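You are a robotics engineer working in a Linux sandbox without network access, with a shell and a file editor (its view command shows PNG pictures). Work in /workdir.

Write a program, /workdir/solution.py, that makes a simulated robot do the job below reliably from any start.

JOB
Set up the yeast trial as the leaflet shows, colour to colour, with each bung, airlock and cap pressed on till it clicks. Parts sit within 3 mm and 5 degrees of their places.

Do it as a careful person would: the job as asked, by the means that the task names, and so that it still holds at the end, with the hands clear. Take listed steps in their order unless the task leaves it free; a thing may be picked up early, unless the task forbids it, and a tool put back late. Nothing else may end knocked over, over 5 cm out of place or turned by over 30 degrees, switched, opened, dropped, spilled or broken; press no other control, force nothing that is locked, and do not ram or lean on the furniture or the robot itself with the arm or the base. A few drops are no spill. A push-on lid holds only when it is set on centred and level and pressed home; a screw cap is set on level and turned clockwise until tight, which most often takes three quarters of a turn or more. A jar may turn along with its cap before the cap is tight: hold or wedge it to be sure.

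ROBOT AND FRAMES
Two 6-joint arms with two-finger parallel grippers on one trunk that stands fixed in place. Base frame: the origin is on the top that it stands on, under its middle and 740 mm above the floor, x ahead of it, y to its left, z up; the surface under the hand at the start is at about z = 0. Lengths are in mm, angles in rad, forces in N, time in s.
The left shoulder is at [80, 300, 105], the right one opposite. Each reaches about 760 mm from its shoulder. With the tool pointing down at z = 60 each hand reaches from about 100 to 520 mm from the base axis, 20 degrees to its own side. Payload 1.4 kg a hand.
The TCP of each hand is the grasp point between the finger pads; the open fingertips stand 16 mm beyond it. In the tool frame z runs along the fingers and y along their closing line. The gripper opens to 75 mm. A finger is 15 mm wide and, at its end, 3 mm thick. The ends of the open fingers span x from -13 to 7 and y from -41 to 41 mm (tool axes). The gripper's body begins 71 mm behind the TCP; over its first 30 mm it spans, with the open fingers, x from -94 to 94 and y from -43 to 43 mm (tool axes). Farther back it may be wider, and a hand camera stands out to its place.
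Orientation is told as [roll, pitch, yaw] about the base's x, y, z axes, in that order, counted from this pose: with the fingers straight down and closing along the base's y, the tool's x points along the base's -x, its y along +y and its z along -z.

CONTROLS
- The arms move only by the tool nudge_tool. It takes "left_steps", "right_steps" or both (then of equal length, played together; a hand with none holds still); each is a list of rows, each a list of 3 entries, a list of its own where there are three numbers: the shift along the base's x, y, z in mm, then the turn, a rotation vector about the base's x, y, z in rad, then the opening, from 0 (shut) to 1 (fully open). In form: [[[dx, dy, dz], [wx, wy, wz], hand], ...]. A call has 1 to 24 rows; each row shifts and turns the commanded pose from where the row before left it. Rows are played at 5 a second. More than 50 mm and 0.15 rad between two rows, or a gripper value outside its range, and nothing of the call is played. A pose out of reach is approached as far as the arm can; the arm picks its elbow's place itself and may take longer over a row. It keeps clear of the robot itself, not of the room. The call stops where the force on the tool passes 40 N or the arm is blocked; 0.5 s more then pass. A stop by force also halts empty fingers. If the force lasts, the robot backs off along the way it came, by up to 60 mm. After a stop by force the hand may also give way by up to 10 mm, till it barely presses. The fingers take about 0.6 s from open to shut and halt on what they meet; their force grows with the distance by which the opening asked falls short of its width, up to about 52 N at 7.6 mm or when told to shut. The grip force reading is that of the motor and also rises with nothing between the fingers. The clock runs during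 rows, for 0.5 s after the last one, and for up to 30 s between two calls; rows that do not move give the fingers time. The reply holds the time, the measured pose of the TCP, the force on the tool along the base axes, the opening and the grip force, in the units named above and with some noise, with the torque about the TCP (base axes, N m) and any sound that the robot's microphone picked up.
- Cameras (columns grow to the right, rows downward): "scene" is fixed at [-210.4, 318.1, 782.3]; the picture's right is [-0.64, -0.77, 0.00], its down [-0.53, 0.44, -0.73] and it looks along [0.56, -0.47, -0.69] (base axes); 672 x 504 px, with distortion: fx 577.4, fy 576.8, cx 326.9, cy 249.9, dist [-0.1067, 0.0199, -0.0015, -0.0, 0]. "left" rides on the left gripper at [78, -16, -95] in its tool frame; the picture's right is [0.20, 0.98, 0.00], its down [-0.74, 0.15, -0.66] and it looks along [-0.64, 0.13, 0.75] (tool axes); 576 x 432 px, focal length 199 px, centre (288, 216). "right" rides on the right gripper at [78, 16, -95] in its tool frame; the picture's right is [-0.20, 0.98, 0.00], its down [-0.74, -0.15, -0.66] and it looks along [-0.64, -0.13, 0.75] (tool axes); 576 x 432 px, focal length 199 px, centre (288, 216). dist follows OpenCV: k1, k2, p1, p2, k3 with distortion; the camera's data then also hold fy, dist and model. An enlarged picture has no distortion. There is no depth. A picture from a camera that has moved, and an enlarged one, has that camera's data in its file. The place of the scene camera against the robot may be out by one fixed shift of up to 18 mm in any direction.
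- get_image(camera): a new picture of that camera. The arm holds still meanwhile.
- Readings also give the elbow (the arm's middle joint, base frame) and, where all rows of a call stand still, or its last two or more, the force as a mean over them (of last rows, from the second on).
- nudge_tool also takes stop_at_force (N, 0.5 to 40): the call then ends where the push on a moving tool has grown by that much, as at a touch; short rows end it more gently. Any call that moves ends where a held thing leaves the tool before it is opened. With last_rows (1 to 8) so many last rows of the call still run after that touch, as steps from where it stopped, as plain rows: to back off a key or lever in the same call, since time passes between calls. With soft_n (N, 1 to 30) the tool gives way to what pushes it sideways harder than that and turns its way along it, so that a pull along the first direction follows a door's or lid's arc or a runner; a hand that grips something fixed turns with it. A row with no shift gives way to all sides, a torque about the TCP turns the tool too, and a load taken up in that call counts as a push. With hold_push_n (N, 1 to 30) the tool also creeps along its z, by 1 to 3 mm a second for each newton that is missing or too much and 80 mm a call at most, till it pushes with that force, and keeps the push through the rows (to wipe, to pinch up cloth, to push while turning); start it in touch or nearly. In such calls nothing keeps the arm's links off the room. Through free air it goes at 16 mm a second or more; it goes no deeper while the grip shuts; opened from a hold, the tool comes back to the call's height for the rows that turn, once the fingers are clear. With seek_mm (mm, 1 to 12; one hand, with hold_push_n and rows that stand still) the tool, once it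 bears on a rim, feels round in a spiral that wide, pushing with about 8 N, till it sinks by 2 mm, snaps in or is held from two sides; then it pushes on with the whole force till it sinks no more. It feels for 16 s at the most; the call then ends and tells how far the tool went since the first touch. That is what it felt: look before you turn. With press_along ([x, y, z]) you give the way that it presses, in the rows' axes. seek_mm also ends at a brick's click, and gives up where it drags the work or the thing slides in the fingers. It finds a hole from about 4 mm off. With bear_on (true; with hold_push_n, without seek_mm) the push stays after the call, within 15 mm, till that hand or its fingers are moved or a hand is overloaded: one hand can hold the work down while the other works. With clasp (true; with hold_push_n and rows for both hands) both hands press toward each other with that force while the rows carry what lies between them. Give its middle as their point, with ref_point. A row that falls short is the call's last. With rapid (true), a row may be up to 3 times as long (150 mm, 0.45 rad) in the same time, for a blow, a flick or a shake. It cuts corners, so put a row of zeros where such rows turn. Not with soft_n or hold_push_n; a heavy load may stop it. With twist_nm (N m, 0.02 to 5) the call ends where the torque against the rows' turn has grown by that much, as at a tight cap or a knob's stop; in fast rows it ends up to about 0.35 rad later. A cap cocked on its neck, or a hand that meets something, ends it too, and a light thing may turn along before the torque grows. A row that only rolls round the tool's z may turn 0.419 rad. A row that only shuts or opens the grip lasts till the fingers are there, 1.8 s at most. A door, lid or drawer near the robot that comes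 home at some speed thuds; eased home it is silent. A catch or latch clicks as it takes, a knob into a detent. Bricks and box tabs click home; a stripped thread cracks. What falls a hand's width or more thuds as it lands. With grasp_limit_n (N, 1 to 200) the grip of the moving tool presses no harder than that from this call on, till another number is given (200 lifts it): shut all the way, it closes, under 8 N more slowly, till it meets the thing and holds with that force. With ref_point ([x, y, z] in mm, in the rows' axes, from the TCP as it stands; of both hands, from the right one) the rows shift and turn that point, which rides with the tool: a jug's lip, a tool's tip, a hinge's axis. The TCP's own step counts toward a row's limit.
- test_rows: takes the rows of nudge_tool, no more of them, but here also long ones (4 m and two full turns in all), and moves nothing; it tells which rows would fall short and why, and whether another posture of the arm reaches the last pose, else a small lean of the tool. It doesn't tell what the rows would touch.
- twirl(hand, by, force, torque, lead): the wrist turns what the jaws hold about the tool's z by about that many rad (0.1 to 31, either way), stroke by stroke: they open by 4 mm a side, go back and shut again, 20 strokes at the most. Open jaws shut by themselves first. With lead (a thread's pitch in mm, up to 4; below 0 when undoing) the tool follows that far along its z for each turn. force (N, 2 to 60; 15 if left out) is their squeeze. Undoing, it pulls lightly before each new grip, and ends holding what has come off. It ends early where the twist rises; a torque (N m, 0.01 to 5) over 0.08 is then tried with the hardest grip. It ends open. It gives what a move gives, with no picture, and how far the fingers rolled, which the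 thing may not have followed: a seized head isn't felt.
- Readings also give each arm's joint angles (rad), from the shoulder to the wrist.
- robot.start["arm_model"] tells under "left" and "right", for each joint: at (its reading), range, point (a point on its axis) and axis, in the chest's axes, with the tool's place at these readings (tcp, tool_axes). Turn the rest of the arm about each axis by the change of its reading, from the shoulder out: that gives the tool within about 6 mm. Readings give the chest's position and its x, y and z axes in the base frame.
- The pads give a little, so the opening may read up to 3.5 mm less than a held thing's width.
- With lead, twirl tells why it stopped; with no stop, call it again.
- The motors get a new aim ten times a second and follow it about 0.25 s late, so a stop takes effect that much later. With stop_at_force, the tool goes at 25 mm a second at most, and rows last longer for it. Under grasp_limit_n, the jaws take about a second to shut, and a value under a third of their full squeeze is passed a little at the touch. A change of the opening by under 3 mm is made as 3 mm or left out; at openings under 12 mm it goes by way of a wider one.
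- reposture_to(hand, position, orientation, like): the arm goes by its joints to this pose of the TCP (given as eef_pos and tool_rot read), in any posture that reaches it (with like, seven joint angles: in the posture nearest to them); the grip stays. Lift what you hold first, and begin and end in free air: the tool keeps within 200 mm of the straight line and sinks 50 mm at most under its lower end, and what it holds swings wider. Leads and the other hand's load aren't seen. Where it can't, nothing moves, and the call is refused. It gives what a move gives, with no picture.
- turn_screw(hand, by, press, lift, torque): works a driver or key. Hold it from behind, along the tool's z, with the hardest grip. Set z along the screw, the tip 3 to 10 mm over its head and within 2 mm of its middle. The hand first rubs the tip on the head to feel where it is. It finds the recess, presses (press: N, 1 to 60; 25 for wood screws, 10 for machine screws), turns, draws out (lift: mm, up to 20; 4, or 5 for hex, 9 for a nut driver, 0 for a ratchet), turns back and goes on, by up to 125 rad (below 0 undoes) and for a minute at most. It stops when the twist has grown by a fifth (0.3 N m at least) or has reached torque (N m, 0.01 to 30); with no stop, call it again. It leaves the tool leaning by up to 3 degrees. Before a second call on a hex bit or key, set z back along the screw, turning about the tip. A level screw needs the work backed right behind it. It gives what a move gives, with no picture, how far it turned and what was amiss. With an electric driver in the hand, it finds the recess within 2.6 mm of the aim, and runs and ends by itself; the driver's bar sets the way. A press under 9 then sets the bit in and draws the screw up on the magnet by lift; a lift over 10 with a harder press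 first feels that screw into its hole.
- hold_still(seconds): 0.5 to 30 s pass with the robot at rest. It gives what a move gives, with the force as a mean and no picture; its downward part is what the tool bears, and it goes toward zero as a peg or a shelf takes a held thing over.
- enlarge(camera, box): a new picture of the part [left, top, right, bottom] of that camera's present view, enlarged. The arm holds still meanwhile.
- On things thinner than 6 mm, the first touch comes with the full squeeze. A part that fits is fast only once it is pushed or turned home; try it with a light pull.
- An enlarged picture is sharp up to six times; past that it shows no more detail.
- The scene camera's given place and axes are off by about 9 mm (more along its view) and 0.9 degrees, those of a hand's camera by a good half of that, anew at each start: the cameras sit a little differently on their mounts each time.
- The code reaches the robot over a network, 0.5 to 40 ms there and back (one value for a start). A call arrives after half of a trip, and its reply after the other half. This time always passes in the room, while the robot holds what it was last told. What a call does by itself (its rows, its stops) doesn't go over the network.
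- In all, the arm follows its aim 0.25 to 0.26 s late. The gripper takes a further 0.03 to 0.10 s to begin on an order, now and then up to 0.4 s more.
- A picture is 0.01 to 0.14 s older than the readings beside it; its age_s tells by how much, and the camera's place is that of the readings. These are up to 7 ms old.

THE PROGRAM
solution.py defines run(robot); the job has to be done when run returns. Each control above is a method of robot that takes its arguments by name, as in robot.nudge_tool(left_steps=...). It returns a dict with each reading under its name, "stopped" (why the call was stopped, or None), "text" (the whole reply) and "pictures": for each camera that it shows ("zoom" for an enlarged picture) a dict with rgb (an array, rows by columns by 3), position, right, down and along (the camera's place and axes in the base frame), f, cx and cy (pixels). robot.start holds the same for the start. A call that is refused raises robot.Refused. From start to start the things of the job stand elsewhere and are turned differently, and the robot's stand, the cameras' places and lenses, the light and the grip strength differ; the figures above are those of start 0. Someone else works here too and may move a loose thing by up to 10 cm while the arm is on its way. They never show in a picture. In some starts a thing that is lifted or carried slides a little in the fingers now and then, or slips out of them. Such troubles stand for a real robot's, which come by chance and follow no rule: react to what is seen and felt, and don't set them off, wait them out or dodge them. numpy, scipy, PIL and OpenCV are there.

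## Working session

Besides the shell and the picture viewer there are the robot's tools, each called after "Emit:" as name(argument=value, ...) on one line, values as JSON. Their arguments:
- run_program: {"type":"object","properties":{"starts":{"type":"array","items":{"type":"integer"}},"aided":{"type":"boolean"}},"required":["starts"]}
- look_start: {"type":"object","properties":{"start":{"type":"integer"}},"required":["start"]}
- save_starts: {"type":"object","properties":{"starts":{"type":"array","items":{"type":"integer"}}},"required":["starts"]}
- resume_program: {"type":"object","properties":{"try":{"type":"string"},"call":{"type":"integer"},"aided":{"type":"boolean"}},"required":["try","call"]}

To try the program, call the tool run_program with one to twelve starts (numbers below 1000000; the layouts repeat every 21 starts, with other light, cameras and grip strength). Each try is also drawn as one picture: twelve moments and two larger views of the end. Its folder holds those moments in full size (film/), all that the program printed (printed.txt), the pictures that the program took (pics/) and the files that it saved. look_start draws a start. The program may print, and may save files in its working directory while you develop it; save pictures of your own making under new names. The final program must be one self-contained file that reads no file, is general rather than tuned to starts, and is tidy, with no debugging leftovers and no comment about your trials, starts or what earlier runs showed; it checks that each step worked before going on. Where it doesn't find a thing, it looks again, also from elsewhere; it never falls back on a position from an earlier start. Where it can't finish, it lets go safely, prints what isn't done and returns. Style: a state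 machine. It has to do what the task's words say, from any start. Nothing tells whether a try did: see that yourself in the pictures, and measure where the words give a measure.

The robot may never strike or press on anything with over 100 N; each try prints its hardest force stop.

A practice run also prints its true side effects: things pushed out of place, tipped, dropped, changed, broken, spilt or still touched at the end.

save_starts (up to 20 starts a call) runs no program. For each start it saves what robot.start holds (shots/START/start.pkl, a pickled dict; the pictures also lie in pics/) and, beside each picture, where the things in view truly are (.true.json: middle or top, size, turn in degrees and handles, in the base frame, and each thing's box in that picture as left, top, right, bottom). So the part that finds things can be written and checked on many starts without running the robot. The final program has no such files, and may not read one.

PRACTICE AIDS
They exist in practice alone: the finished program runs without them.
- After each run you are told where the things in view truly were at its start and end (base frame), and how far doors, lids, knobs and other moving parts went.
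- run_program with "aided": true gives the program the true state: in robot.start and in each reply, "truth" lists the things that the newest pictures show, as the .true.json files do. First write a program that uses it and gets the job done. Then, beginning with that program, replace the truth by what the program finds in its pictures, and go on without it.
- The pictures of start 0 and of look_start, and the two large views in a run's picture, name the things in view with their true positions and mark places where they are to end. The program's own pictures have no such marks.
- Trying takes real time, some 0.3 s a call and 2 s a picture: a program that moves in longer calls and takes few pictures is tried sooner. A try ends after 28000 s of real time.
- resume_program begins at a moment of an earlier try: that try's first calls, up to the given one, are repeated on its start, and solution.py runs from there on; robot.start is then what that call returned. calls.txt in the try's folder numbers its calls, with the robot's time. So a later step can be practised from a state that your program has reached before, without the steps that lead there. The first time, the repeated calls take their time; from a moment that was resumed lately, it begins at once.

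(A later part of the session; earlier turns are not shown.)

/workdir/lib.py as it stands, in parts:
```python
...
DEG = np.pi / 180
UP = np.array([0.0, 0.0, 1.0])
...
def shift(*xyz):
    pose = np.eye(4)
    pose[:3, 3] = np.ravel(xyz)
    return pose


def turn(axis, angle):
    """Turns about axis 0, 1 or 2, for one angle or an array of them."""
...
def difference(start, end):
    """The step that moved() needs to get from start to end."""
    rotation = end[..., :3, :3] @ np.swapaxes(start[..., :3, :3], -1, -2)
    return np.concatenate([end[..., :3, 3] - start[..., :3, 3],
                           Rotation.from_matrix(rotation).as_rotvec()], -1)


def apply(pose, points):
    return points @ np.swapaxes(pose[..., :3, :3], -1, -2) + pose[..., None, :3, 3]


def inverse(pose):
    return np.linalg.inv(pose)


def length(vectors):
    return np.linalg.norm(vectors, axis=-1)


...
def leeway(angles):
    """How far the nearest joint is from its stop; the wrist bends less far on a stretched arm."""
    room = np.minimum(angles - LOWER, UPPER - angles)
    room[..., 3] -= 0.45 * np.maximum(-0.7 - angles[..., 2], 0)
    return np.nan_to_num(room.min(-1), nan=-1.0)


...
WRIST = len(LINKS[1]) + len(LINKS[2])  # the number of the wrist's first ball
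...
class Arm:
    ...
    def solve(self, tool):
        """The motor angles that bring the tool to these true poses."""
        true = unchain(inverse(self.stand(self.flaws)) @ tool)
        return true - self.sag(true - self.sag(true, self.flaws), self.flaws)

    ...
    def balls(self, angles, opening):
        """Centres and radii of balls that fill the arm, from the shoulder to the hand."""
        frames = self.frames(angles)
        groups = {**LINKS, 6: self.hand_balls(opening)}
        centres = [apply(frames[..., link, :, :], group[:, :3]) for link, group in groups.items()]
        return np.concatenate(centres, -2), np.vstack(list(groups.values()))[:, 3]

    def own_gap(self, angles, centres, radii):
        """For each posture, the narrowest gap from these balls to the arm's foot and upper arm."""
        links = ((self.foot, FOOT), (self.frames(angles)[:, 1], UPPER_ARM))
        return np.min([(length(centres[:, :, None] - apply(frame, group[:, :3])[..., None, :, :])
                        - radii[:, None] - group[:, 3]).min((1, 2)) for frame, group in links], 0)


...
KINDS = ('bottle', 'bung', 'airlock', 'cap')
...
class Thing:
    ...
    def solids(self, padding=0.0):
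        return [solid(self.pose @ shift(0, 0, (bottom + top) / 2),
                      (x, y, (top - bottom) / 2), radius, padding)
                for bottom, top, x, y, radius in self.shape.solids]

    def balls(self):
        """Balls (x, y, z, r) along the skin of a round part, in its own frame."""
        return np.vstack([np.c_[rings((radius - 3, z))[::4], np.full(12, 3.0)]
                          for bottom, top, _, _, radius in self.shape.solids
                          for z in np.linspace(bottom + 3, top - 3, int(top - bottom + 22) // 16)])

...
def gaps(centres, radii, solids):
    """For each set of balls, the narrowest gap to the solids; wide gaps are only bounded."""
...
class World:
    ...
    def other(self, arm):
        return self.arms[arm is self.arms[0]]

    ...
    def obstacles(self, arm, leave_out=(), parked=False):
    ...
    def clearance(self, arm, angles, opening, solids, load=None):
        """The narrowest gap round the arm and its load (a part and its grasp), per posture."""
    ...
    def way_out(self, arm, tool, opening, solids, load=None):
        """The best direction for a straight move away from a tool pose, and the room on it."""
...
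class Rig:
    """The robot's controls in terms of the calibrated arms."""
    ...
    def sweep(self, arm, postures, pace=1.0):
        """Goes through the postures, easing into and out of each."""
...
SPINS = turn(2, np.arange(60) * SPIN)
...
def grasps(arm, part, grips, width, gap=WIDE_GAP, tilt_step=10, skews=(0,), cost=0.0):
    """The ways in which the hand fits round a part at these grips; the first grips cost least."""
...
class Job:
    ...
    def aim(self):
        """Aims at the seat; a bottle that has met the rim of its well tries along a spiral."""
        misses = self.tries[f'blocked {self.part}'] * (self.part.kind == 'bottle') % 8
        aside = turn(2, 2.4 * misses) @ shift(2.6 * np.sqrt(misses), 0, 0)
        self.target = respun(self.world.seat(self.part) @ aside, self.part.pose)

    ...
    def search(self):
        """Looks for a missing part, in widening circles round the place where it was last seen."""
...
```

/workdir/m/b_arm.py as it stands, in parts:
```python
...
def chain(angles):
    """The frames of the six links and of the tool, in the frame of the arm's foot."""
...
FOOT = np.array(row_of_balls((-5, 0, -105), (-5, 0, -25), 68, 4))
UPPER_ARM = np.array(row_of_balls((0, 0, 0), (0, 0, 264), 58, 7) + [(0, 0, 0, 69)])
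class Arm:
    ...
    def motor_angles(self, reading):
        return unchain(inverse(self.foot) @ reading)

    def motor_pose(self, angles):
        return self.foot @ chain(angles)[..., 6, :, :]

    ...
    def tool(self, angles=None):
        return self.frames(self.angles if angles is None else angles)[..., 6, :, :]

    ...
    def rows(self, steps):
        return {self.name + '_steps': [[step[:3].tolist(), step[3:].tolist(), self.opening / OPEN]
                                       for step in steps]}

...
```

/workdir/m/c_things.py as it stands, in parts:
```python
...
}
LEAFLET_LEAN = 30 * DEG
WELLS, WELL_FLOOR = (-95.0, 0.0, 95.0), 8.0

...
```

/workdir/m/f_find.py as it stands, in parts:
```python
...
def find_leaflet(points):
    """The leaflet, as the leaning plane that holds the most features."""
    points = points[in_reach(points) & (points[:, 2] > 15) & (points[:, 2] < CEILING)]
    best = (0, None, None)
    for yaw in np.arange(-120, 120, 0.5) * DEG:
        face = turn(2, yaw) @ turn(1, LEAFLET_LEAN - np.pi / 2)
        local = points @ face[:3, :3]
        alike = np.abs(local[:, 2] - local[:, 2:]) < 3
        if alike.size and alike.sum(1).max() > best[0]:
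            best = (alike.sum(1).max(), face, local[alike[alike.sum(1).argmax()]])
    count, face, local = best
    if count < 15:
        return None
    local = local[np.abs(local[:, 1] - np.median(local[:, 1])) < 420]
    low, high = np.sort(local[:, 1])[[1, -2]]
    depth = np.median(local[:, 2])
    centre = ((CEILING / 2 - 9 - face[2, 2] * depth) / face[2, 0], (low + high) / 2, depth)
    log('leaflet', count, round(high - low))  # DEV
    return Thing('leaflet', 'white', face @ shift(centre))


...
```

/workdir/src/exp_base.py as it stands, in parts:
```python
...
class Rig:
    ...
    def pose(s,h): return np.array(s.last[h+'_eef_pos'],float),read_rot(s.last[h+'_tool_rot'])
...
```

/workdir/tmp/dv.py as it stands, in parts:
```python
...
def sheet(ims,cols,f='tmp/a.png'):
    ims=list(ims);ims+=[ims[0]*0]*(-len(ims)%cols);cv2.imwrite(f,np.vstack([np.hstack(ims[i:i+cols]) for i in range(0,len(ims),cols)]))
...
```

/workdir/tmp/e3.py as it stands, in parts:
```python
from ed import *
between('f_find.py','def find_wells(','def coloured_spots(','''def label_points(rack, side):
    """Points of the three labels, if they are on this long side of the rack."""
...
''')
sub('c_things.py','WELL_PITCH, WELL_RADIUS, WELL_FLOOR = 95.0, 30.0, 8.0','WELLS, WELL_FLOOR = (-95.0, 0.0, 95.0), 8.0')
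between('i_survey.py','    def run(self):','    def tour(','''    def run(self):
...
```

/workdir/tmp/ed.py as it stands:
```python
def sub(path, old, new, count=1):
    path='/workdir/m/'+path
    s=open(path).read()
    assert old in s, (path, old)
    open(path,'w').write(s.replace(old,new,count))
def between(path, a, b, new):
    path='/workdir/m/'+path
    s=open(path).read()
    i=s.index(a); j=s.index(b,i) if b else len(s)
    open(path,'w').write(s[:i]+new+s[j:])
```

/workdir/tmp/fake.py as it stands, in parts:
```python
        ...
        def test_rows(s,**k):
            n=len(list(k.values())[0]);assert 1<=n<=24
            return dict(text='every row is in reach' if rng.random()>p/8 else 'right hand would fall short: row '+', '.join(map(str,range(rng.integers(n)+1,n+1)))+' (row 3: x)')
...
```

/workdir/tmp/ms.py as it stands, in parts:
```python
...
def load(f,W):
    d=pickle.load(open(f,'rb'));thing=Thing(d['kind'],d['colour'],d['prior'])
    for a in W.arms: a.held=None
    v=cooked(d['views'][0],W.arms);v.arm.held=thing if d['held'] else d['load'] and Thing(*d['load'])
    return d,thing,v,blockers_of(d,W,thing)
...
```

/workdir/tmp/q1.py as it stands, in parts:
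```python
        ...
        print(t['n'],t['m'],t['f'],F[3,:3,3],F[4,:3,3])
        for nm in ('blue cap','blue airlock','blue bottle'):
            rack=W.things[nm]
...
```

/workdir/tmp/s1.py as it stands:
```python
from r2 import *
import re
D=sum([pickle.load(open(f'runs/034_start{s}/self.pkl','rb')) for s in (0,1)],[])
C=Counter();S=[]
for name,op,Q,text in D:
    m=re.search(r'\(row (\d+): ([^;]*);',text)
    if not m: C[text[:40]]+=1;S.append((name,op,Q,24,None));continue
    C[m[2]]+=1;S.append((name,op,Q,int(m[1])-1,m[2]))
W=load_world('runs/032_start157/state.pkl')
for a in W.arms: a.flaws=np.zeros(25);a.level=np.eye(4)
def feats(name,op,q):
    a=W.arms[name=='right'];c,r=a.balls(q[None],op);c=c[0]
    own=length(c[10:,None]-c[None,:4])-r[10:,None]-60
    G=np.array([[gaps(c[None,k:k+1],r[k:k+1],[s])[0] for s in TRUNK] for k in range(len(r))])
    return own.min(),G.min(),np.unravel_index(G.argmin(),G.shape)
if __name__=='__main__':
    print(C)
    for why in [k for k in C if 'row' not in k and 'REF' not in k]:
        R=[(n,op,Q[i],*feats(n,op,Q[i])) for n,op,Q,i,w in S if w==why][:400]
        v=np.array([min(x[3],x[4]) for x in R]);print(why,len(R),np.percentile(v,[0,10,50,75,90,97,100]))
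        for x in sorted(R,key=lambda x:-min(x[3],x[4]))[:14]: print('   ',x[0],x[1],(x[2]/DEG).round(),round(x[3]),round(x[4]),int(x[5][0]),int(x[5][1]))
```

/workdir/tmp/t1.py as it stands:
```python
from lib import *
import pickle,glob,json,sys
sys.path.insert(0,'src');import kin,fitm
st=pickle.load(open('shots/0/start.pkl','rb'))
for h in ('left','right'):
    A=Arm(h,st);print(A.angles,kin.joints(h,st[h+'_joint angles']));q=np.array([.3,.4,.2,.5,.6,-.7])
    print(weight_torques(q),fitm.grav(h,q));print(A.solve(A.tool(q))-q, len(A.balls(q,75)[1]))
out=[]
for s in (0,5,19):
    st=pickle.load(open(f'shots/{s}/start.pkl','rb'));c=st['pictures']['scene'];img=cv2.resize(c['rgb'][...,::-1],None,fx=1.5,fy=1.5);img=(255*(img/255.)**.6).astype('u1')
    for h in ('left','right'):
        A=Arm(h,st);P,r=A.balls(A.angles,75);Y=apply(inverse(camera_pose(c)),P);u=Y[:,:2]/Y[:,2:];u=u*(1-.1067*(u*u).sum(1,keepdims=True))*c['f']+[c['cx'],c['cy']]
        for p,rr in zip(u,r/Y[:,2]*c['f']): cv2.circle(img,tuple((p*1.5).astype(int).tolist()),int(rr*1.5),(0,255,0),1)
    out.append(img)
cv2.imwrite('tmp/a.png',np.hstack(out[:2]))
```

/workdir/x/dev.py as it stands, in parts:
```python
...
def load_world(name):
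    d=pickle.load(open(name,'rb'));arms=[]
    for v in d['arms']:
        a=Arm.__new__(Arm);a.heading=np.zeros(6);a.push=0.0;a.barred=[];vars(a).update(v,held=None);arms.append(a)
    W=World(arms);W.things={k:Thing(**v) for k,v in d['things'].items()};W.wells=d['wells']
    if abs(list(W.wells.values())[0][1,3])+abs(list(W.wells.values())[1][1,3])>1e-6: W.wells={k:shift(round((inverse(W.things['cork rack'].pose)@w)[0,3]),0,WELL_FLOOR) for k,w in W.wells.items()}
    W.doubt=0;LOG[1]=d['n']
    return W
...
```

View /workdir/runs/044_start2117/pics/000_scene.png

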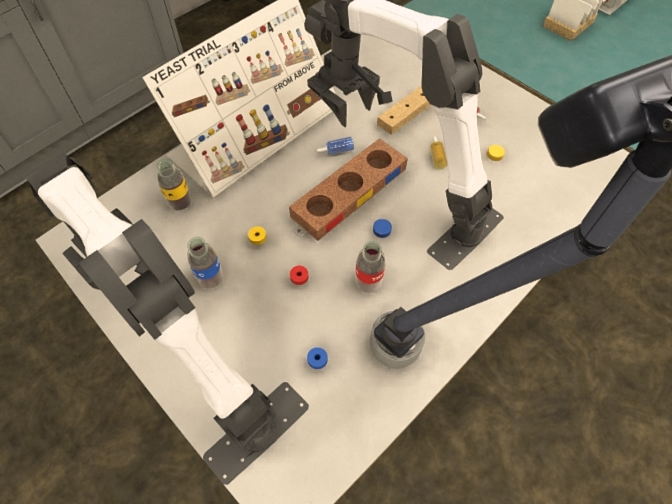

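```bash
cd /workdir && cat > tmp/e.py <<'EOF'
from ed import *
f='f_find.py'
between(f,"""    local = local[np.abs(local[:, 1] - np.median""","""    depth = np.median""","""    along = np.sort(local[:, 1])
    ends = np.searchsorted(along, along + LEAFLET_PRINT)
    first = np.argmax(ends - np.arange(count))
    low, high = along[[first + 1, ends[first] - 2]]
""")
sub('c_things.py',"LEAFLET_LEAN = 30 * DEG\n","LEAFLET_LEAN, LEAFLET_PRINT = 30 * DEG, 412.0  # and how wide its print is\n")
EOF
PYTHONPATH=tmp python3 tmp/e.py; cat x/s1.py; echo ------; cat x/s2.py; echo -----; cat tmp/s5.py; ls -la tmp/self.pkl; cat x/r1.py; cat build.py
```

```text
def run(robot):
    g=Rig(robot);W=g.world;V=[];lag=[]
    for a in g.arms: g.sweep(a,[np.r_[a.angles[0],REST[1:]]])
    grid=np.array([(x,y,0) for x in range(-50,800,50) for y in range(-750,550,50)],float)
    for a in g.arms:
        o=W.other(a);g.travel(o,np.r_[1.2*o.side,REST[1:]])
        own=grid[(length(grid[:,:2]-a.foot[:2,3])<760)&(grid[:,1]*a.side>-250)]
        for q in W.viewpoints(a,own,13):
            q0=a.angles
            try: g.travel(a,q)
            except Trouble as e: print(e);continue
            V.append(g.look(a));lag.append((a.name,q0,a.motor_angles(a.aim),a.angles))
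    pickle.dump(dict(views=[raw(v) for v in V],lag=lag,start={k:(v if k!='pictures' else {n:dict(p,rgb=None) for n,p in v.items()}) for k,v in robot.start.items()}),open('survey.pkl','wb'))
    print(g.reply['time_s'])
------
def run(robot):
    g=Rig(robot);W=g.world;S=Survey(g);Z=[]
    def extra(a):
        if not W.known: return
        v=S.views[-1]
        for t in W.things.values():
            if t.kind in KINDS and length(v.eye-t.middle)<330 and v.shows(apply(t.pose,t.shape.coloured[0])).mean()>.9:
                z=g.zoom(a,apply(t.pose,t.balls()[:,:3]))
                if z: Z.append((len(S.views)-1,str(t),raw(z)))
        r=W.things['cork rack']
        for c,w in W.wells.items():
            P=apply(w,rings((36,30)))
            if length(v.eye-w[:3,3])<330 and v.shows(P).all(): Z.append((len(S.views)-1,c+' well',raw(g.zoom(a,P))))
    S.extra=extra
    for a in g.arms: g.sweep(a,[np.r_[a.angles[0],REST[1:]]])
    grid=table_grid(50).reshape(-1,3);S.tour(grid[(grid[:,1]<500)],12,300);S.find(S.calibrate())
    tg=np.array([t.middle for t in W.things.values() if t.kind in KINDS]+[w[:3,3] for w in W.wells.values()])
    S.tour(tg,12,200)
    pickle.dump(dict(views=[raw(v) for v in S.views],zooms=Z,start={k:(v if k!='pictures' else {n:dict(p,rgb=None) for n,p in v.items()}) for k,v in robot.start.items()}),open('survey.pkl','wb'))
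    print(' '*1500,len(W.things),len(Z),g.reply['time_s'])
-----
from s1 import *
X=[]
for n,op,Q,i,w in S:
    if w and 'meet' not in w: continue
    if w and i>0: X.append((n,Q[i],1))
    for j in range(max(i-2,3),i) if w else (23,): X.append((n,Q[j],0))
W.things={}
for a in W.arms: a.angles=a.rest
g=np.zeros(len(X));Y=np.array([x[2] for x in X])
for a in W.arms:
    k=[i for i,x in enumerate(X) if x[0]==a.name];q=np.array([X[i][1] for i in k]);c,r=a.balls(q,75)
    g[k]=np.minimum(gaps(c[:,3:],r[3:],W.obstacles(a)),a.own_gap(q,c[:,WRIST:],r[WRIST:]))
for lo,hi in zip([-99,-12,-6,-3,0,3,6,9,12,18,25],[-12,-6,-3,0,3,6,9,12,18,25,999]):
    m=(g>=lo)&(g<hi);print(lo,hi,m.sum(),Y[m].sum())
a=W.arms[1]
for q in [(-52.2,-30.1,60.8,62.2,29.6,-90.5),(-35.7,-15.6,52.7,59.,0.4,21.6),(38.4,-20.,55.7,60.,-29.7,90.1),(-95,-38,58,59,30,-79),(-107,-36,59,64,40,-92),(30.8,-15.,50.6,49.9,1.3,19.2)]:
    q=np.array([q])*DEG;c,r=a.balls(q,63);print(a.own_gap(q,c[:,WRIST:],r[WRIST:]),gaps(c[:,3:],r[3:],TRUNK))
-rw-r--r-- 1 agent agent 16536902 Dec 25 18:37 tmp/self.pkl


def run(robot):
    LOG[0]=open('log.txt','w');opts=open('/workdir/resume.txt').read().split() if robot.start['time_s']>0 else []
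    job=resumed(robot,opts[0]) if opts else Job(Counted(robot))
    if len(opts)>1:
        choose=job.choose
        def limited():
            s=choose()
            return State.DONE if s is State.APPROACH and job.part.kind not in opts[1:] else s
        job.choose=limited
    try: job.run()
    except Exception: log(traceback.format_exc());print(traceback.format_exc()[-600:])
    pickle.dump(TRACE,open('trace.pkl','wb'))
    print('home',sum(p.home for p in job.world.parts()),'snaps',job.rig.snaps,'troubles',job.tries['troubles'],'calls',LOG[1],'t',LOG[2])
"""build.py [final] extra...  -> solution.py (or lib.py)"""
import sys,glob,re
args=sys.argv[1:]
src='\n\n\n'.join(open(f).read().strip('\n') for f in sorted(glob.glob('/workdir/m/[a-y]*_*.py')))+'\n'
open('/workdir/lib.py','w').write(src)
if args and args[0]=='final':
    src='\n'.join(l for l in src.split('\n') if not l.rstrip().endswith('# DEV')).rstrip()+'\n'
    open('/workdir/solution.py','w').write(src)
elif args:
    open('/workdir/solution.py','w').write(src+''.join(open(a).read() for a in args))
```

```bash
cd /workdir && cat x/e5.py; echo ----; cat tmp/s1.py; echo ----; cat tmp/s4.py; echo ---; cat x/t1.py | head -30; grep -h BARRED runs/044_start2100/log.txt | head -3 | cut -c1-300
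```

```text
def run(robot):
    LOG[0]=open('log.txt','w');opts=open('/workdir/resume.txt').read().split()
    job=resumed(robot,opts[0]);W=job.world;rig=job.rig
    try:
        for n in ('red cap','red cap','yellow airlock','yellow airlock'):
            part=W.things[n];m=plan_drag(W,part);arm=job.arm=m.take.arm;take=m.take;job.part=part
            step=m.goal[:3,3]-part.pose[:3,3]
            log('drag',n,arm.name,step,arm.solve(take.tool)/DEG)
            rig.park(W.other(arm));arm.opening=0
            rig.travel(arm,arm.solve(shift(40*UP)@take.tool))
            off=take.tool[:3,3]-part.middle
            for h in (30,15):
                rig.glide(arm,shift(h*UP)@take.tool)
                job.measure(part,AT_REST);take.tool[:3,3]=part.middle+off
            rig.settle(arm,shift(HOVER*UP)@take.tool)
            rig.creep(arm,take.tool[:3,3]-arm.tool()[:3,3])
            lag=arm.lag();log('touch',difference(take.tool,arm.tool())[:3],arm.force)
            rig.bear(arm,take.tool,5,lag);log('bear',difference(take.tool,arm.tool())[:3],arm.force)
            for k in (0.3,0.6,1):
                rig.glide(arm,shift(k*step)@take.tool,3);rig.look(arm);log('pull',difference(take.tool,arm.tool())[:3],arm.force,tr(part))
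            part.pose=shift(arm.tool()[:2,3]-take.tool[:2,3],) @part.pose if 0 else shift(*(arm.tool()[:2,3]-take.tool[:2,3]),0)@part.pose
            arm.push=0;rig.glide(arm,shift(40*UP)@arm.tool(),5)
            if not job.measure(part,AT_REST*2): break
    except Exception: log(traceback.format_exc());print(traceback.format_exc()[-600:])
----
from r2 import *
import re
D=sum([pickle.load(open(f'runs/034_start{s}/self.pkl','rb')) for s in (0,1)],[])
C=Counter();S=[]
for name,op,Q,text in D:
    m=re.search(r'\(row (\d+): ([^;]*);',text)
    if not m: C[text[:40]]+=1;S.append((name,op,Q,24,None));continue
    C[m[2]]+=1;S.append((name,op,Q,int(m[1])-1,m[2]))
W=load_world('runs/032_start157/state.pkl')
for a in W.arms: a.flaws=np.zeros(25);a.level=np.eye(4)
def feats(name,op,q):
    a=W.arms[name=='right'];c,r=a.balls(q[None],op);c=c[0]
    own=length(c[10:,None]-c[None,:4])-r[10:,None]-60
    G=np.array([[gaps(c[None,k:k+1],r[k:k+1],[s])[0] for s in TRUNK] for k in range(len(r))])
    return own.min(),G.min(),np.unravel_index(G.argmin(),G.shape)
if __name__=='__main__':
    print(C)
    for why in [k for k in C if 'row' not in k and 'REF' not in k]:
        R=[(n,op,Q[i],*feats(n,op,Q[i])) for n,op,Q,i,w in S if w==why][:400]
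        v=np.array([min(x[3],x[4]) for x in R]);print(why,len(R),np.percentile(v,[0,10,50,75,90,97,100]))
        for x in sorted(R,key=lambda x:-min(x[3],x[4]))[:14]: print('   ',x[0],x[1],(x[2]/DEG).round(),round(x[3]),round(x[4]),int(x[5][0]),int(x[5][1]))
----
exec(open('tmp/s3.py').read().split('def loss')[0])
p=np.array([9,-7,3,6,-2,-1,-9,54,63,100,46,105,17,46,-9,39,92,-4,-166,22,-145,62,625.])
G=parts(p);g=G.min(1);W=load_world('runs/032_start157/state.pkl')
for a in W.arms: a.flaws=np.zeros(25);a.level=np.eye(4)
for k in sorted(np.nonzero(Y==1)[0],key=lambda k:-g[k])[:45]:
    a=W.arms[X[k][0]=='right'];T=a.tool(X[k][2]);low=(CC[k,:,2]-RR).min()
    print(X[k][0][0],int(X[k][1]),(X[k][2]/DEG).round().astype(int),G[k].round().astype(int),T[:3,3].round().astype(int),int(low))
---
def run(robot):
    rig=Rig(robot);a=rig.arms[1]
    rig.sweep(a,[np.r_[a.angles[0],a.rest[1:]]]);rig.sweep(a,[np.array([-50,0,-20,60,0,0])*DEG])
    for q2,q3,q5,q6 in ((20,-30,15,-46),(35,-50,15,-46),(45,-60,15,-46),(50,-65,15,-46),(30,-65,15,-46),(50,-65,0,0),(50,-65,0,45),(55,-70,0,0)):
        o=[]
        for q4 in (60,72,78,82,85,87):
            g=np.array([-50,q2,q3,q4,q5,q6])*DEG
            try: rig.sweep(a,[g])
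            except Trouble as e: o.append('STOP')
            o.append(str(((a.angles-g)/DEG)[1:4].round(1)).replace(' ',',').replace(',,',','))
        print(q2,q3,q5,q6,*o,a.force,rig.reply['right_moment'])
[271 408s] BARRED right 4 right hand would fall short: row 1, 2, 3 (row 1: the arm would meet the robot's body; short by 6.0 mm and 0.017 rad; no clear posture reaches the last pose from here) [-79.5  -1.9  41.7  72.2   9.6  18.4]
[272 408s] BARRED right 6 right hand would fall short: row 5 (row 5: joint 4 at its end (1 is at the shoulder); short by 9.0 mm and 0.0 rad; no clear posture reaches the last pose from here; it does with the tool turned by [-0.035, -0.227, -0.105] rad abou [-80.6  -1.6  27.8  86.8   7.4  17.7]
[275 414s] BARRED right 3 right hand would fall short: row 2 (row 2: the arm would meet the robot's body; short by 4.0 mm and 0.0 rad; no clear posture reaches the last pose from here; it does with the tool turned by [0.087, 0.209, 0.14] rad about the base [-89.6   2.6  39.9  75.1  13.3  18.7]
```

```bash
cd /workdir && python3 build.py && cat > tmp/n1.py <<'EOF'
from w import *
W=load_world('runs/044_start2100/state.pkl');p=W.things['blue cap'];a=W.arms[1]
for b in W.arms: b.angles=b.rest.copy()
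for keep in (0,1):
  T={k:t for k,t in W.things.items() if keep or t is p or t.kind not in KINDS}
  W2=copy(W);W2.things=T
  for xy in ((141,-386.5),(130,-384),(170,-329)):
    p.pose=shift(*xy,0);print(keep,xy)
    for grip in ((10,1,12),(11,-3,16.5)):
      for sk in (0,6,12,18):
        G=grasps(a,p,[grip],41,14,4,{sk,-sk})
        if not len(G.costs): continue
        tools=(p.pose@SPINS@G.before[:,None]).reshape(-1,4,4);q=a.solve(tools);v=leeway(q)>.04;q=q[v];tools=tools[v]
        sol=W2.obstacles(a,[p],True);r=W2.clearance(a,q,55,sol);o=np.argsort(-r)[:30]
        ways=[W2.way_out(a,tools[k],55,sol+p.solids())[1].min() for k in o];k=o[np.argmax(np.minimum(r[o],np.add(ways,2)))]
        c,rr=a.balls(q[k][None],55)
        print('  ',grip,sk,'room %.1f'%r[k],'way %.1f'%ways[list(o).index(k)],(q[k]/DEG).round(),'own %.1f'%a.own_gap(q[k][None],c[:,WRIST:],rr[WRIST:])[0],'things %.1f'%gaps(c,rr,sol)[0],'low %.1f'%(c[0,:,2]-rr).min())
EOF
./py tmp/n1.py
```

```text
0 (141, -386.5)
   (10, 1, 12) 0 room 2.8 way 4.8 [-59.  18.  36.  70.   3.   6.] own 2.8 things 2.8 low 2.8
   (10, 1, 12) 6 room 3.2 way 6.0 [-27.  -1.  48.  62.  -7. -34.] own 3.8 things 23.5 low 1.1
   (10, 1, 12) 12 room -0.3 way 3.8 [-48. -16.  52.  59. -10.  36.] own 3.8 things 2.7 low -0.1
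   (10, 1, 12) 18 room -9.0 way -1.1 [-50.  -9.  49.  63.  11. -52.] own -1.7 things 27.6 low -3.0
   (11, -3, 16.5) 0 room 4.2 way 4.3 [-62.  17.  36.  71.   5.   8.] own 4.8 things 4.2 low 9.8
   (11, -3, 16.5) 6 room 8.4 way 6.0 [-20.   8.  44.  67. -12. -31.] own 8.4 things 21.4 low 7.1
   (11, -3, 16.5) 12 room 13.3 way 6.0 [-32.   5.  43.  67.  -4. -35.] own 14.1 things 26.8 low 4.4
   (11, -3, 16.5) 18 room 6.5 way 6.0 [-45.  -8.  48.  64. -12.  40.] own 7.1 things 9.3 low 2.2
0 (130, -384)
   (10, 1, 12) 0 room -6.0 way -6.0 [ -8.   7.  51.  63. -18. -28.] own -6.0 things 4.0 low 2.8
   (10, 1, 12) 6 room 0.7 way 1.4 [-23.   9.  46.  66. -11. -29.] own 1.4 things 12.6 low 0.2
   (10, 1, 12) 12 room -3.7 way -0.2 [-42.  -7.  49.  63.   2. -39.] own -0.9 things 14.8 low -1.2
   (10, 1, 12) 18 room -9.0 way -6.0 [-57. -12.  51.  62.  12. -47.] own -6.3 things 12.0 low -3.0
   (11, -3, 16.5) 0 room -4.5 way -2.7 [-96.   6.  48.  66.  16.  25.] own -3.4 things -4.5 low 9.8
   (11, -3, 16.5) 6 room 2.4 way 2.9 [-18.  10.  45.  68. -13. -29.] own 2.4 things 12.1 low 5.6
   (11, -3, 16.5) 12 room 8.5 way 6.0 [-32.   7.  44.  68.  -6. -34.] own 8.5 things 16.9 low 4.3
   (11, -3, 16.5) 18 room 5.3 way 6.0 [-47.   0.  45.  67.   4. -40.] own 7.3 things 9.5 low 1.8
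0 (170, -329)
   (10, 1, 12) 0 room 10.5 way 6.0 [-43.   4.  47.  64.  10.  20.] own 13.4 things 30.4 low 3.5
   (10, 1, 12) 6 room 4.6 way 6.0 [-27.  -9.  50.  61.  -0.  26.] own 4.6 things 30.0 low 1.7
   (10, 1, 12) 12 room -1.5 way 2.6 [-16. -13.  52.  60.  -8.  32.] own 0.4 things 30.1 low -0.5
   (10, 1, 12) 18 room -9.0 way -6.0 [-18. -11.  51.  63.  12. -50.] own -7.4 things 28.6 low -3.0
   (11, -3, 16.5) 0 room 14.7 way 6.0 [-44.   8.  44.  67.  11.  19.] own 14.7 things 30.7 low 10.2
   (11, -3, 16.5) 6 room 18.2 way 6.0 [-33.   7.  43.  67.   4.  21.] own 18.2 things 30.1 low 7.3
   (11, -3, 16.5) 12 room 13.8 way 6.0 [-23.   2.  44.  66.  -2.  27.] own 16.7 things 30.0 low 4.6
   (11, -3, 16.5) 18 room 6.1 way 6.0 [-10.  -7.  48.  64. -11.  34.] own 8.1 things 30.1 low 2.0
1 (141, -386.5)
   (10, 1, 12) 0 room 1.9 way 4.4 [-66.  -1.  46.  62.   5.  16.] own 3.3 things 1.9 low 4.1
   (10, 1, 12) 6 room 2.5 way 6.0 [-56.   2.  44.  63.  -1.  16.] own 2.6 things 2.5 low 1.1
   (10, 1, 12) 12 room -0.3 way 3.8 [-48. -16.  52.  59. -10.  36.] own 3.8 things 2.7 low -0.1
   (10, 1, 12) 18 room -9.0 way -1.1 [-50.  -9.  49.  63.  11. -52.] own -1.7 things 27.6 low -3.0
   (11, -3, 16.5) 0 room 3.4 way 5.6 [-64.   8.  41.  67.   5.  12.] own 4.9 things 3.4 low 10.4
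   (11, -3, 16.5) 6 room 5.6 way 6.0 [-57.   5.  41.  67.  -0.  16.] own 7.5 things 5.6 low 7.5
   (11, -3, 16.5) 12 room 9.8 way 6.0 [-34.   2.  44.  66.  -2. -37.] own 11.0 things 9.8 low 4.6
   (11, -3, 16.5) 18 room 6.5 way 6.0 [-45.  -8.  48.  64. -12.  40.] own 7.1 things 9.3 low 2.2
1 (130, -384)
   (10, 1, 12) 0 room -7.5 way -3.3 [-64.  12.  40.  67.   3.   7.] own -3.5 things -7.5 low 3.3
   (10, 1, 12) 6 room -2.8 way -0.7 [-28.   6.  46.  65.  -8. -28.] own -2.8 things -2.6 low 0.5
   (10, 1, 12) 12 room -3.7 way -0.2 [-42.  -7.  49.  63.   2. -39.] own -0.9 things 14.8 low -1.2
   (10, 1, 12) 18 room -9.0 way -6.0 [-57. -12.  51.  62.  12. -47.] own -6.3 things 12.0 low -3.0
   (11, -3, 16.5) 0 room -4.5 way -2.7 [-96.   6.  48.  66.  16.  25.] own -3.4 things -4.5 low 9.8
   (11, -3, 16.5) 6 room -1.1 way -1.1 [-28.   4.  45.  67.  -9. -28.] own -1.1 things 1.4 low 7.3
   (11, -3, 16.5) 12 room 6.0 way 6.0 [-37.   4.  44.  67.  -3. -33.] own 6.0 things 10.9 low 4.4
   (11, -3, 16.5) 18 room 5.3 way 6.0 [-47.   0.  45.  67.   4. -40.] own 7.3 things 9.5 low 1.8
1 (170, -329)
   (10, 1, 12) 0 room 3.4 way 5.4 [-36.  -8.  51.  60.   6.  22.] own 3.4 things 7.0 low 4.4
   (10, 1, 12) 6 room 4.6 way 6.0 [-27.  -9.  50.  61.  -0.  26.] own 4.6 things 7.5 low 1.7
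   (10, 1, 12) 12 room -1.5 way 2.6 [-16. -13.  52.  60.  -8.  32.] own 0.4 things 13.1 low -0.5
   (10, 1, 12) 18 room -9.0 way -6.0 [-18. -11.  51.  63.  12. -50.] own -7.4 things 11.3 low -3.0
   (11, -3, 16.5) 0 room 6.6 way 6.0 [-37.  -5.  49.  63.   7.  21.] own 6.6 things 6.6 low 10.7
   (11, -3, 16.5) 6 room 7.5 way 6.0 [-28.  -6.  48.  64.   1.  25.] own 7.5 things 8.9 low 7.8
   (11, -3, 16.5) 12 room 8.3 way 6.0 [-19.  -7.  48.  64.  -5.  30.] own 8.3 things 9.1 low 4.9
   (11, -3, 16.5) 18 room 6.1 way 6.0 [-10.  -7.  48.  64. -11.  34.] own 8.1 things 10.5 low 2.0
```

```bash
cd /workdir && cat > tmp/e.py <<'EOF'
from ed import *
between('b_arm.py',"    def own_gap(self","\n\ndef camera_pose",'''    def own_gap(self, angles, centres, radii):
        """For each posture, the narrowest gap from these balls to the arm's foot and upper arm.

        This is the gap as the robot reckons it, from its motors alone.
        """
        frames = chain(angles)
        centres = apply(frames[:, 6] @ inverse(self.tool(angles)), centres)
        return np.min([(length(centres[:, :, None] - apply(frame, group[:, :3])[..., None, :, :])
                        - radii[:, None] - group[:, 3]).min((1, 2))
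                       for frame, group in ((np.eye(4), FOOT), (frames[:, 1], UPPER_ARM))], 0)
''')
EOF
PYTHONPATH=tmp python3 tmp/e.py; cat > x/n1.py <<'EOF'


def run(robot):
    import time
    R=np.random.default_rng(int(abs(robot.start['left_eef_pos'][0]*1e3+robot.start['right_eef_pos'][2]*10)));rig=Rig(robot);D=[];t0=time.time()
    for a in rig.arms: rig.sweep(a,[np.r_[a.angles[0],a.rest[1:]]])
    for a in rig.arms: a.flaws=np.zeros(25)
    for it in range(8):
        a=rig.arms[it%2];sw=R.uniform(-1.5,1.5) if it>1 else R.uniform(-.5,.5)
        if sw*a.side<-0.9: sw=-sw
        a.opening=float(R.choice([45,55,63]))
        rig.sweep(rig.world.other(a),[rig.world.other(a).rest])
        rig.sweep(a,[np.r_[sw,a.rest[1:]]]);t1=time.time()
        while time.time()-t1<45:
            b=sw+R.uniform(-.6,.6);u=np.array([np.cos(b),np.sin(b),0]);z=R.choice([R.uniform(8,35),R.uniform(35,140)],p=[.7,.3])
            Rm=turn(2,b+R.uniform(-2,2)*R.choice([1,.5]))@turn(0,R.normal()*8*DEG)@turn(1,np.pi+R.uniform(-45,45)*DEG)
            T=np.array([shift(a.foot[:3,3]*(1,1,0)+u*r+z*UP)@Rm for r in np.arange(260,60,-3.)])
            Q=a.motor_angles(T);ok=leeway(Q)>0.02
            c,r=a.balls(np.nan_to_num(Q),a.opening);g=a.own_gap(np.nan_to_num(Q),c[:,WRIST:],r[WRIST:])
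            i=np.nonzero(ok&(g>28))[0]
            if not len(i): continue
            i=i[-1];n=int(np.logical_and.accumulate(ok[i:i+20]).sum())
            if g[i+n-1]>12: continue
            q0=a.motor_angles(a.aim);QQ=np.vstack([np.linspace(q0,Q[i],5)[1:-1],Q[i:i+n]])
            P=np.concatenate([a.aim[None],a.motor_pose(QQ)])
            try: text=robot.test_rows(**a.rows(difference(P[:-1],P[1:])))['text']
            except robot.Refused as e: text='REF '+str(e)
            D.append((a.name,a.opening,QQ,text))
    pickle.dump(D,open('self.pkl','wb'));print(len(D),Counter(re.sub(r'[\d.,]+ ?','',d[3])[:70] for d in D).most_common(6))
EOF
python3 build.py x/dev.py x/n1.py
```

```text
(no output)
```

Emit:
run_program(starts=[0,1,2,3], aided=true)

```text
start 0: the program ran to its end; ended at 81 s after 2080 calls; force stops 0; side effects: none; picture: runs/045_start0/film.png
truly, at the start (base frame, mm): red trial bottle middle [459.0, -103.0, 64.0], turned -155.0 degrees; yellow trial bottle middle [185.0, -106.0, 64.0], turned 137.0 degrees; blue trial bottle middle [488.0, 103.0, 64.0], turned 128.0 degrees; red bung middle [247.0, 100.0, 14.0], turned 168.0 degrees; red airlock middle [212.0, -272.0, 17.0], turned -2.0 degrees; red dust cap middle [480.0, -287.0, 8.0], turned -167.0 degrees; yellow bung middle [656.0, 113.0, 14.0], turned -74.0 degrees; yellow airlock middle [251.0, -398.0, 17.0], turned -98.0 degrees; yellow dust cap middle [516.0, -564.0, 8.0], turned 90.0 degrees; blue bung middle [485.0, 15.0, 14.0], turned -36.0 degrees; blue airlock middle [125.0, -527.0, 17.0], turned -154.0 degrees; airlock stand middle [450.0, -490.0, 14.0], turned -90.0 degrees; leaflet middle [657.0, -184.0, 133.0], turned -84.0 degrees
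truly, at the end (base frame, mm): red trial bottle middle [459.0, -103.0, 64.0], turned -155.0 degrees; yellow trial bottle middle [185.0, -106.0, 64.0], turned 137.0 degrees; blue trial bottle middle [488.0, 103.0, 64.0], turned 128.0 degrees; red bung middle [247.0, 100.0, 14.0], turned 168.0 degrees; red airlock middle [212.0, -272.0, 17.0], turned -2.0 degrees; red dust cap middle [480.0, -287.0, 8.0], turned -167.0 degrees; yellow bung middle [656.0, 113.0, 14.0], turned -74.0 degrees; yellow airlock middle [251.0, -398.0, 17.0], turned -98.0 degrees; yellow dust cap middle [516.0, -564.0, 8.0], turned 90.0 degrees; blue bung middle [485.0, 15.0, 14.0], turned -36.0 degrees; blue airlock middle [125.0, -527.0, 17.0], turned -154.0 degrees; airlock stand middle [450.0, -490.0, 14.0], turned -90.0 degrees
2044 [('every row is in reach', 1458), ("right hand would fall short: row (row : the arm would meet the robot's", 312), ("left hand would fall short: row (row : the arm would meet the robot's ", 274)]

start 1: the program ran to its end; ended at 86 s after 1915 calls; force stops 0; side effects: none; picture: runs/045_start1/film.png
truly, at the start (base frame, mm): red trial bottle middle [516.0, 386.0, 64.0], turned -146.0 degrees; yellow trial bottle middle [497.0, 33.0, 64.0], turned -107.0 degrees; blue trial bottle middle [170.0, 42.0, 64.0], turned 61.0 degrees; red bung middle [423.0, 197.0, 14.0], turned -18.0 degrees; red airlock middle [379.0, -209.0, 17.0], turned -94.0 degrees; red dust cap middle [217.0, -69.0, 8.0], turned 32.0 degrees; yellow bung middle [320.0, 320.0, 14.0], turned 117.0 degrees; yellow airlock middle [226.0, -321.0, 17.0], turned 173.0 degrees; yellow dust cap middle [492.0, -137.0, 8.0], turned -133.0 degrees; blue bung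 middle [241.0, 343.0, 14.0], turned 56.0 degrees; blue airlock middle [372.0, -285.0, 17.0], turned -60.0 degrees; blue dust cap middle [578.0, -441.0, 8.0], turned -72.0 degrees; airlock stand middle [450.0, -290.0, 14.0], turned -90.0 degrees; leaflet middle [650.0, -23.0, 133.0], turned -90.0 degrees
truly, at the end (base frame, mm): red trial bottle middle [516.0, 386.0, 64.0], turned -146.0 degrees; yellow trial bottle middle [497.0, 33.0, 64.0], turned -107.0 degrees; red bung middle [423.0, 197.0, 14.0], turned -18.0 degrees; red airlock middle [379.0, -209.0, 17.0], turned -94.0 degrees; yellow bung middle [320.0, 320.0, 14.0], turned 117.0 degrees; yellow airlock middle [226.0, -321.0, 17.0], turned 173.0 degrees; yellow dust cap middle [492.0, -137.0, 8.0], turned -133.0 degrees; blue bung middle [241.0, 343.0, 14.0], turned 56.0 degrees; blue airlock middle [372.0, -285.0, 17.0], turned -60.0 degrees; blue dust cap middle [578.0, -441.0, 8.0], turned -72.0 degrees
1879 [('every row is in reach', 1245), ("left hand would fall short: row (row : the arm would meet the robot's ", 348), ("right hand would fall short: row (row : the arm would meet the robot's", 286)]

start 2: the program ran to its end; ended at 115 s after 1880 calls; force stops 0; side effects: none; picture: runs/045_start2/film.png
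truly, at the start (base frame, mm): red trial bottle middle [456.0, -10.0, 64.0], turned -45.0 degrees; yellow trial bottle middle [250.0, -185.0, 64.0], turned 119.0 degrees; blue trial bottle middle [214.0, -46.0, 64.0], turned 63.0 degrees; red bung middle [326.0, 342.0, 14.0], turned -154.0 degrees; red airlock middle [196.0, -400.0, 17.0], turned -99.0 degrees; red dust cap middle [574.0, -419.0, 8.0], turned 177.0 degrees; yellow bung middle [151.0, 36.0, 14.0], turned 180.0 degrees; yellow airlock middle [517.0, -249.0, 17.0], turned -86.0 degrees; yellow dust cap middle [341.0, -312.0, 8.0], turned 80.0 degrees; blue bung middle [456.0, 152.0, 14.0], turned -135.0 degrees; blue airlock middle [489.0, -135.0, 17.0], turned 29.0 degrees; blue dust cap middle [317.0, -436.0, 8.0], turned 72.0 degrees; airlock stand middle [450.0, -390.0, 14.0], turned -90.0 degrees; leaflet middle [676.0, -121.0, 133.0], turned -90.0 degrees
truly, at the end (base frame, mm): red trial bottle middle [456.0, -10.0, 64.0], turned -45.0 degrees; yellow trial bottle middle [250.0, -185.0, 64.0], turned 119.0 degrees; red bung middle [326.0, 342.0, 14.0], turned -154.0 degrees; red airlock middle [196.0, -400.0, 17.0], turned -99.0 degrees; red dust cap middle [574.0, -419.0, 8.0], turned 177.0 degrees; yellow bung middle [151.0, 36.0, 14.0], turned 180.0 degrees; blue bung middle [456.0, 152.0, 14.0], turned -135.0 degrees; blue airlock middle [489.0, -135.0, 17.0], turned 29.0 degrees; blue dust cap middle [317.0, -436.0, 8.0], turned 72.0 degrees; leaflet middle [676.0, -121.0, 133.0], turned -90.0 degrees; airlock stand middle [450.0, -390.0, 14.0], turned -90.0 degrees
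1844 [('every row is in reach', 1314), ("left hand would fall short: row (row : the arm would meet the robot's ", 274), ("right hand would fall short: row (row : the arm would meet the robot's", 256)]

start 3: the program ran to its end; ended at 88 s after 2027 calls; force stops 0; side effects: none; picture: runs/045_start3/film.png
truly, at the start (base frame, mm): red trial bottle middle [417.0, 229.0, 64.0], turned 53.0 degrees; yellow trial bottle middle [455.0, 90.0, 64.0], turned -70.0 degrees; blue trial bottle middle [488.0, -45.0, 64.0], turned -136.0 degrees; red bung middle [379.0, 82.0, 14.0], turned -85.0 degrees; red airlock middle [326.0, -544.0, 17.0], turned -5.0 degrees; yellow bung middle [279.0, 16.0, 14.0], turned 68.0 degrees; yellow airlock middle [239.0, -278.0, 17.0], turned -39.0 degrees; yellow dust cap middle [263.0, -128.0, 8.0], turned 2.0 degrees; blue bung middle [267.0, 104.0, 14.0], turned 108.0 degrees; blue airlock middle [457.0, -283.0, 17.0], turned 110.0 degrees; blue dust cap middle [501.0, -165.0, 8.0], turned -131.0 degrees; airlock stand middle [450.0, -490.0, 14.0], turned -90.0 degrees; leaflet middle [658.0, -305.0, 133.0], turned -87.0 degrees
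truly, at the end (base frame, mm): red trial bottle middle [417.0, 229.0, 64.0], turned 53.0 degrees; yellow trial bottle middle [455.0, 90.0, 64.0], turned -70.0 degrees; blue trial bottle middle [488.0, -45.0, 64.0], turned -136.0 degrees; red bung middle [379.0, 82.0, 14.0], turned -85.0 degrees; red airlock middle [326.0, -544.0, 17.0], turned -5.0 degrees; red dust cap middle [320.0, -609.0, 8.0], turned -32.0 degrees; yellow bung middle [279.0, 16.0, 14.0], turned 68.0 degrees; yellow airlock middle [239.0, -278.0, 17.0], turned -39.0 degrees; yellow dust cap middle [263.0, -128.0, 8.0], turned 2.0 degrees; blue airlock middle [457.0, -283.0, 17.0], turned 110.0 degrees
1991 [('every row is in reach', 1357), ("right hand would fall short: row (row : the arm would meet the robot's", 318), ("left hand would fall short: row (row : the arm would meet the robot's ", 316)]
```

```bash
cd /workdir && cat > tmp/n2.py <<'EOF'
from w import *
D=sum([pickle.load(open(f,'rb')) for f in glob.glob('runs/045_start*/self.pkl')],[])
W=load_world('runs/032_start157/state.pkl')
for a in W.arms: a.flaws=np.zeros(25);a.level=np.eye(4)
X=[]
for n,op,Q,text in D:
    m=re.search(r'\(row (\d+): ([^;]*); short by ([\d.]+)',text)
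    if not m: X.append((n,op,Q[-1],0,0));continue
    i=int(m[1])-1
    if i<4: continue
    X+=[(n,op,Q[i],1,float(m[3])),(n,op,Q[i-1],0,-1)]
def G(n,op,q):
    a=W.arms[n=='right'];c,r=a.balls(q[None],op);f=chain(q);c=apply(inverse(a.foot),c[0])[WRIST:];r=r[WRIST:]
    B=np.vstack([FOOT[:,:3],apply(f[1],UPPER_ARM[:,:3])]);R=np.r_[FOOT[:,3],UPPER_ARM[:,3]]
    g=cdist(c,B)-r[:,None]-R;k=np.unravel_index(g.argmin(),g.shape);return g.min(),k[0]-len(r),k[1]
if __name__=='__main__':
    R=np.array([(*G(*x[:3]),x[3],x[4]) for x in X]);g,Y=R[:,0],R[:,3]
    b=Y==1;print('barred gap pct',np.percentile(g[b],[0,10,50,90,97,99,100]),b.sum());print('short',np.percentile(R[b,4],[0,50,100]))
    for key,c in Counter(map(tuple,R[b][:,1:3].astype(int).tolist())).most_common(14):
        m=b&(R[:,1]==key[0])&(R[:,2]==key[1]);print(key,c,np.percentile(g[m],[0,10,50,90,100]))
    print('free, min gap',np.percentile(g[(Y==0)&(R[:,4]==0)],[0,10,50,90]))
    pickle.dump(X,open('tmp/near.pkl','wb'))
EOF
./py tmp/n2.py
```

```text
barred gap pct [-28.3 -24.1 -15.1  13.6  21.5  24.8  27.7] 2319
short [3. 4. 7.]
(-35, 11) 333 [-28.3 -25.1 -14.3  14.2  27.7]
(-1, 11) 325 [-28.2 -23.   -3.7  17.   27.7]
(-89, 11) 320 [-28.1 -24.8 -13.5  15.   26.8]
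(-11, 11) 229 [-26.7 -24.4 -19.9   9.8  23.9]
(-26, 11) 216 [-27.1 -23.6 -18.9   9.8  26. ]
(-1, 5) 150 [-20.1 -18.5 -14.9   7.9  26. ]
(-1, 6) 91 [-14.   -5.3   3.9  15.7  27.6]
(-27, 11) 63 [-26.2 -22.4 -17.4   8.5  27.5]
(-12, 11) 51 [-22.9 -22.1 -17.   11.2  20.6]
(-3, 11) 38 [-10.3  -5.    3.7  18.5  25.1]
(-41, 11) 34 [-24.2 -22.2 -17.8   8.2  17.5]
(-28, 11) 32 [-23.6 -22.  -18.2   5.3  21.5]
(-95, 11) 29 [-26.3 -21.  -17.1  16.9  26.7]
(-96, 11) 27 [-25.4 -24.1 -17.4  10.4  22.6]
free, min gap [-28.8 -23.7 -14.2  -3.8]
```

```bash
cd /workdir && cat > tmp/n3.py <<'EOF'
from n2 import *
R=np.array([(*G(*x[:3]),x[3],x[4],x[1],x[0]=='right',*x[2]) for x in X if x[3]==1])
Q=R[:,7:];g=R[:,0];F=chain(Q);s=np.where(R[:,6],-1,1)
loc=inverse(F[:,0])@F[:,6];cam=(loc@np.c_[np.full(len(s),78),-16*s,np.full(len(s),-95),np.ones(len(s))][...,None])[...,0];wr=(inverse(F[:,0])@F[:,4])[:,:3,3]
c1=(inverse(F[:,1])@F[:,0]@cam[...,None])[...,0]
V={'q1*s':Q[:,0]*s/DEG,'q2':Q[:,1]/DEG,'q3':Q[:,2]/DEG,'q4':Q[:,3]/DEG,'q5*s':Q[:,4]/DEG*s,'q6*s':Q[:,5]/DEG*s,'tcp r':np.hypot(loc[:,0,3],loc[:,1,3]),'tcp z':loc[:,2,3]+105,'op':R[:,5]+np.random.rand(len(s))*5}
P=[(k,v,g) for k,v in V.items()]+[('cam x/y',cam[:,0],cam[:,1]*s),('cam r/z',np.hypot(cam[:,0],cam[:,1]),cam[:,2]),('cam1 r/z',np.hypot(c1[:,0],c1[:,1]),c1[:,2])]
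ims=[]
for k,x,y in P:
    im=np.full((300,400,3),255,np.uint8);nx=lambda v:(v-v.min())/np.ptp(v)
    for a,b,c,r in zip(nx(x),nx(y),nx(g),R[:,6]): cv2.circle(im,(int(10+380*a),int(285-260*b)),1,(int(255*(1-c)),0,int(255*c)),-1)
    cv2.putText(im,f'{k} x {x.min():.0f}..{x.max():.0f} y {y.min():.0f}..{y.max():.0f}',(5,15),0,.45,(0,0,0));ims.append(im)
sheet(ims,4)
EOF
./py tmp/n3.py
```

```text
(no output)
```

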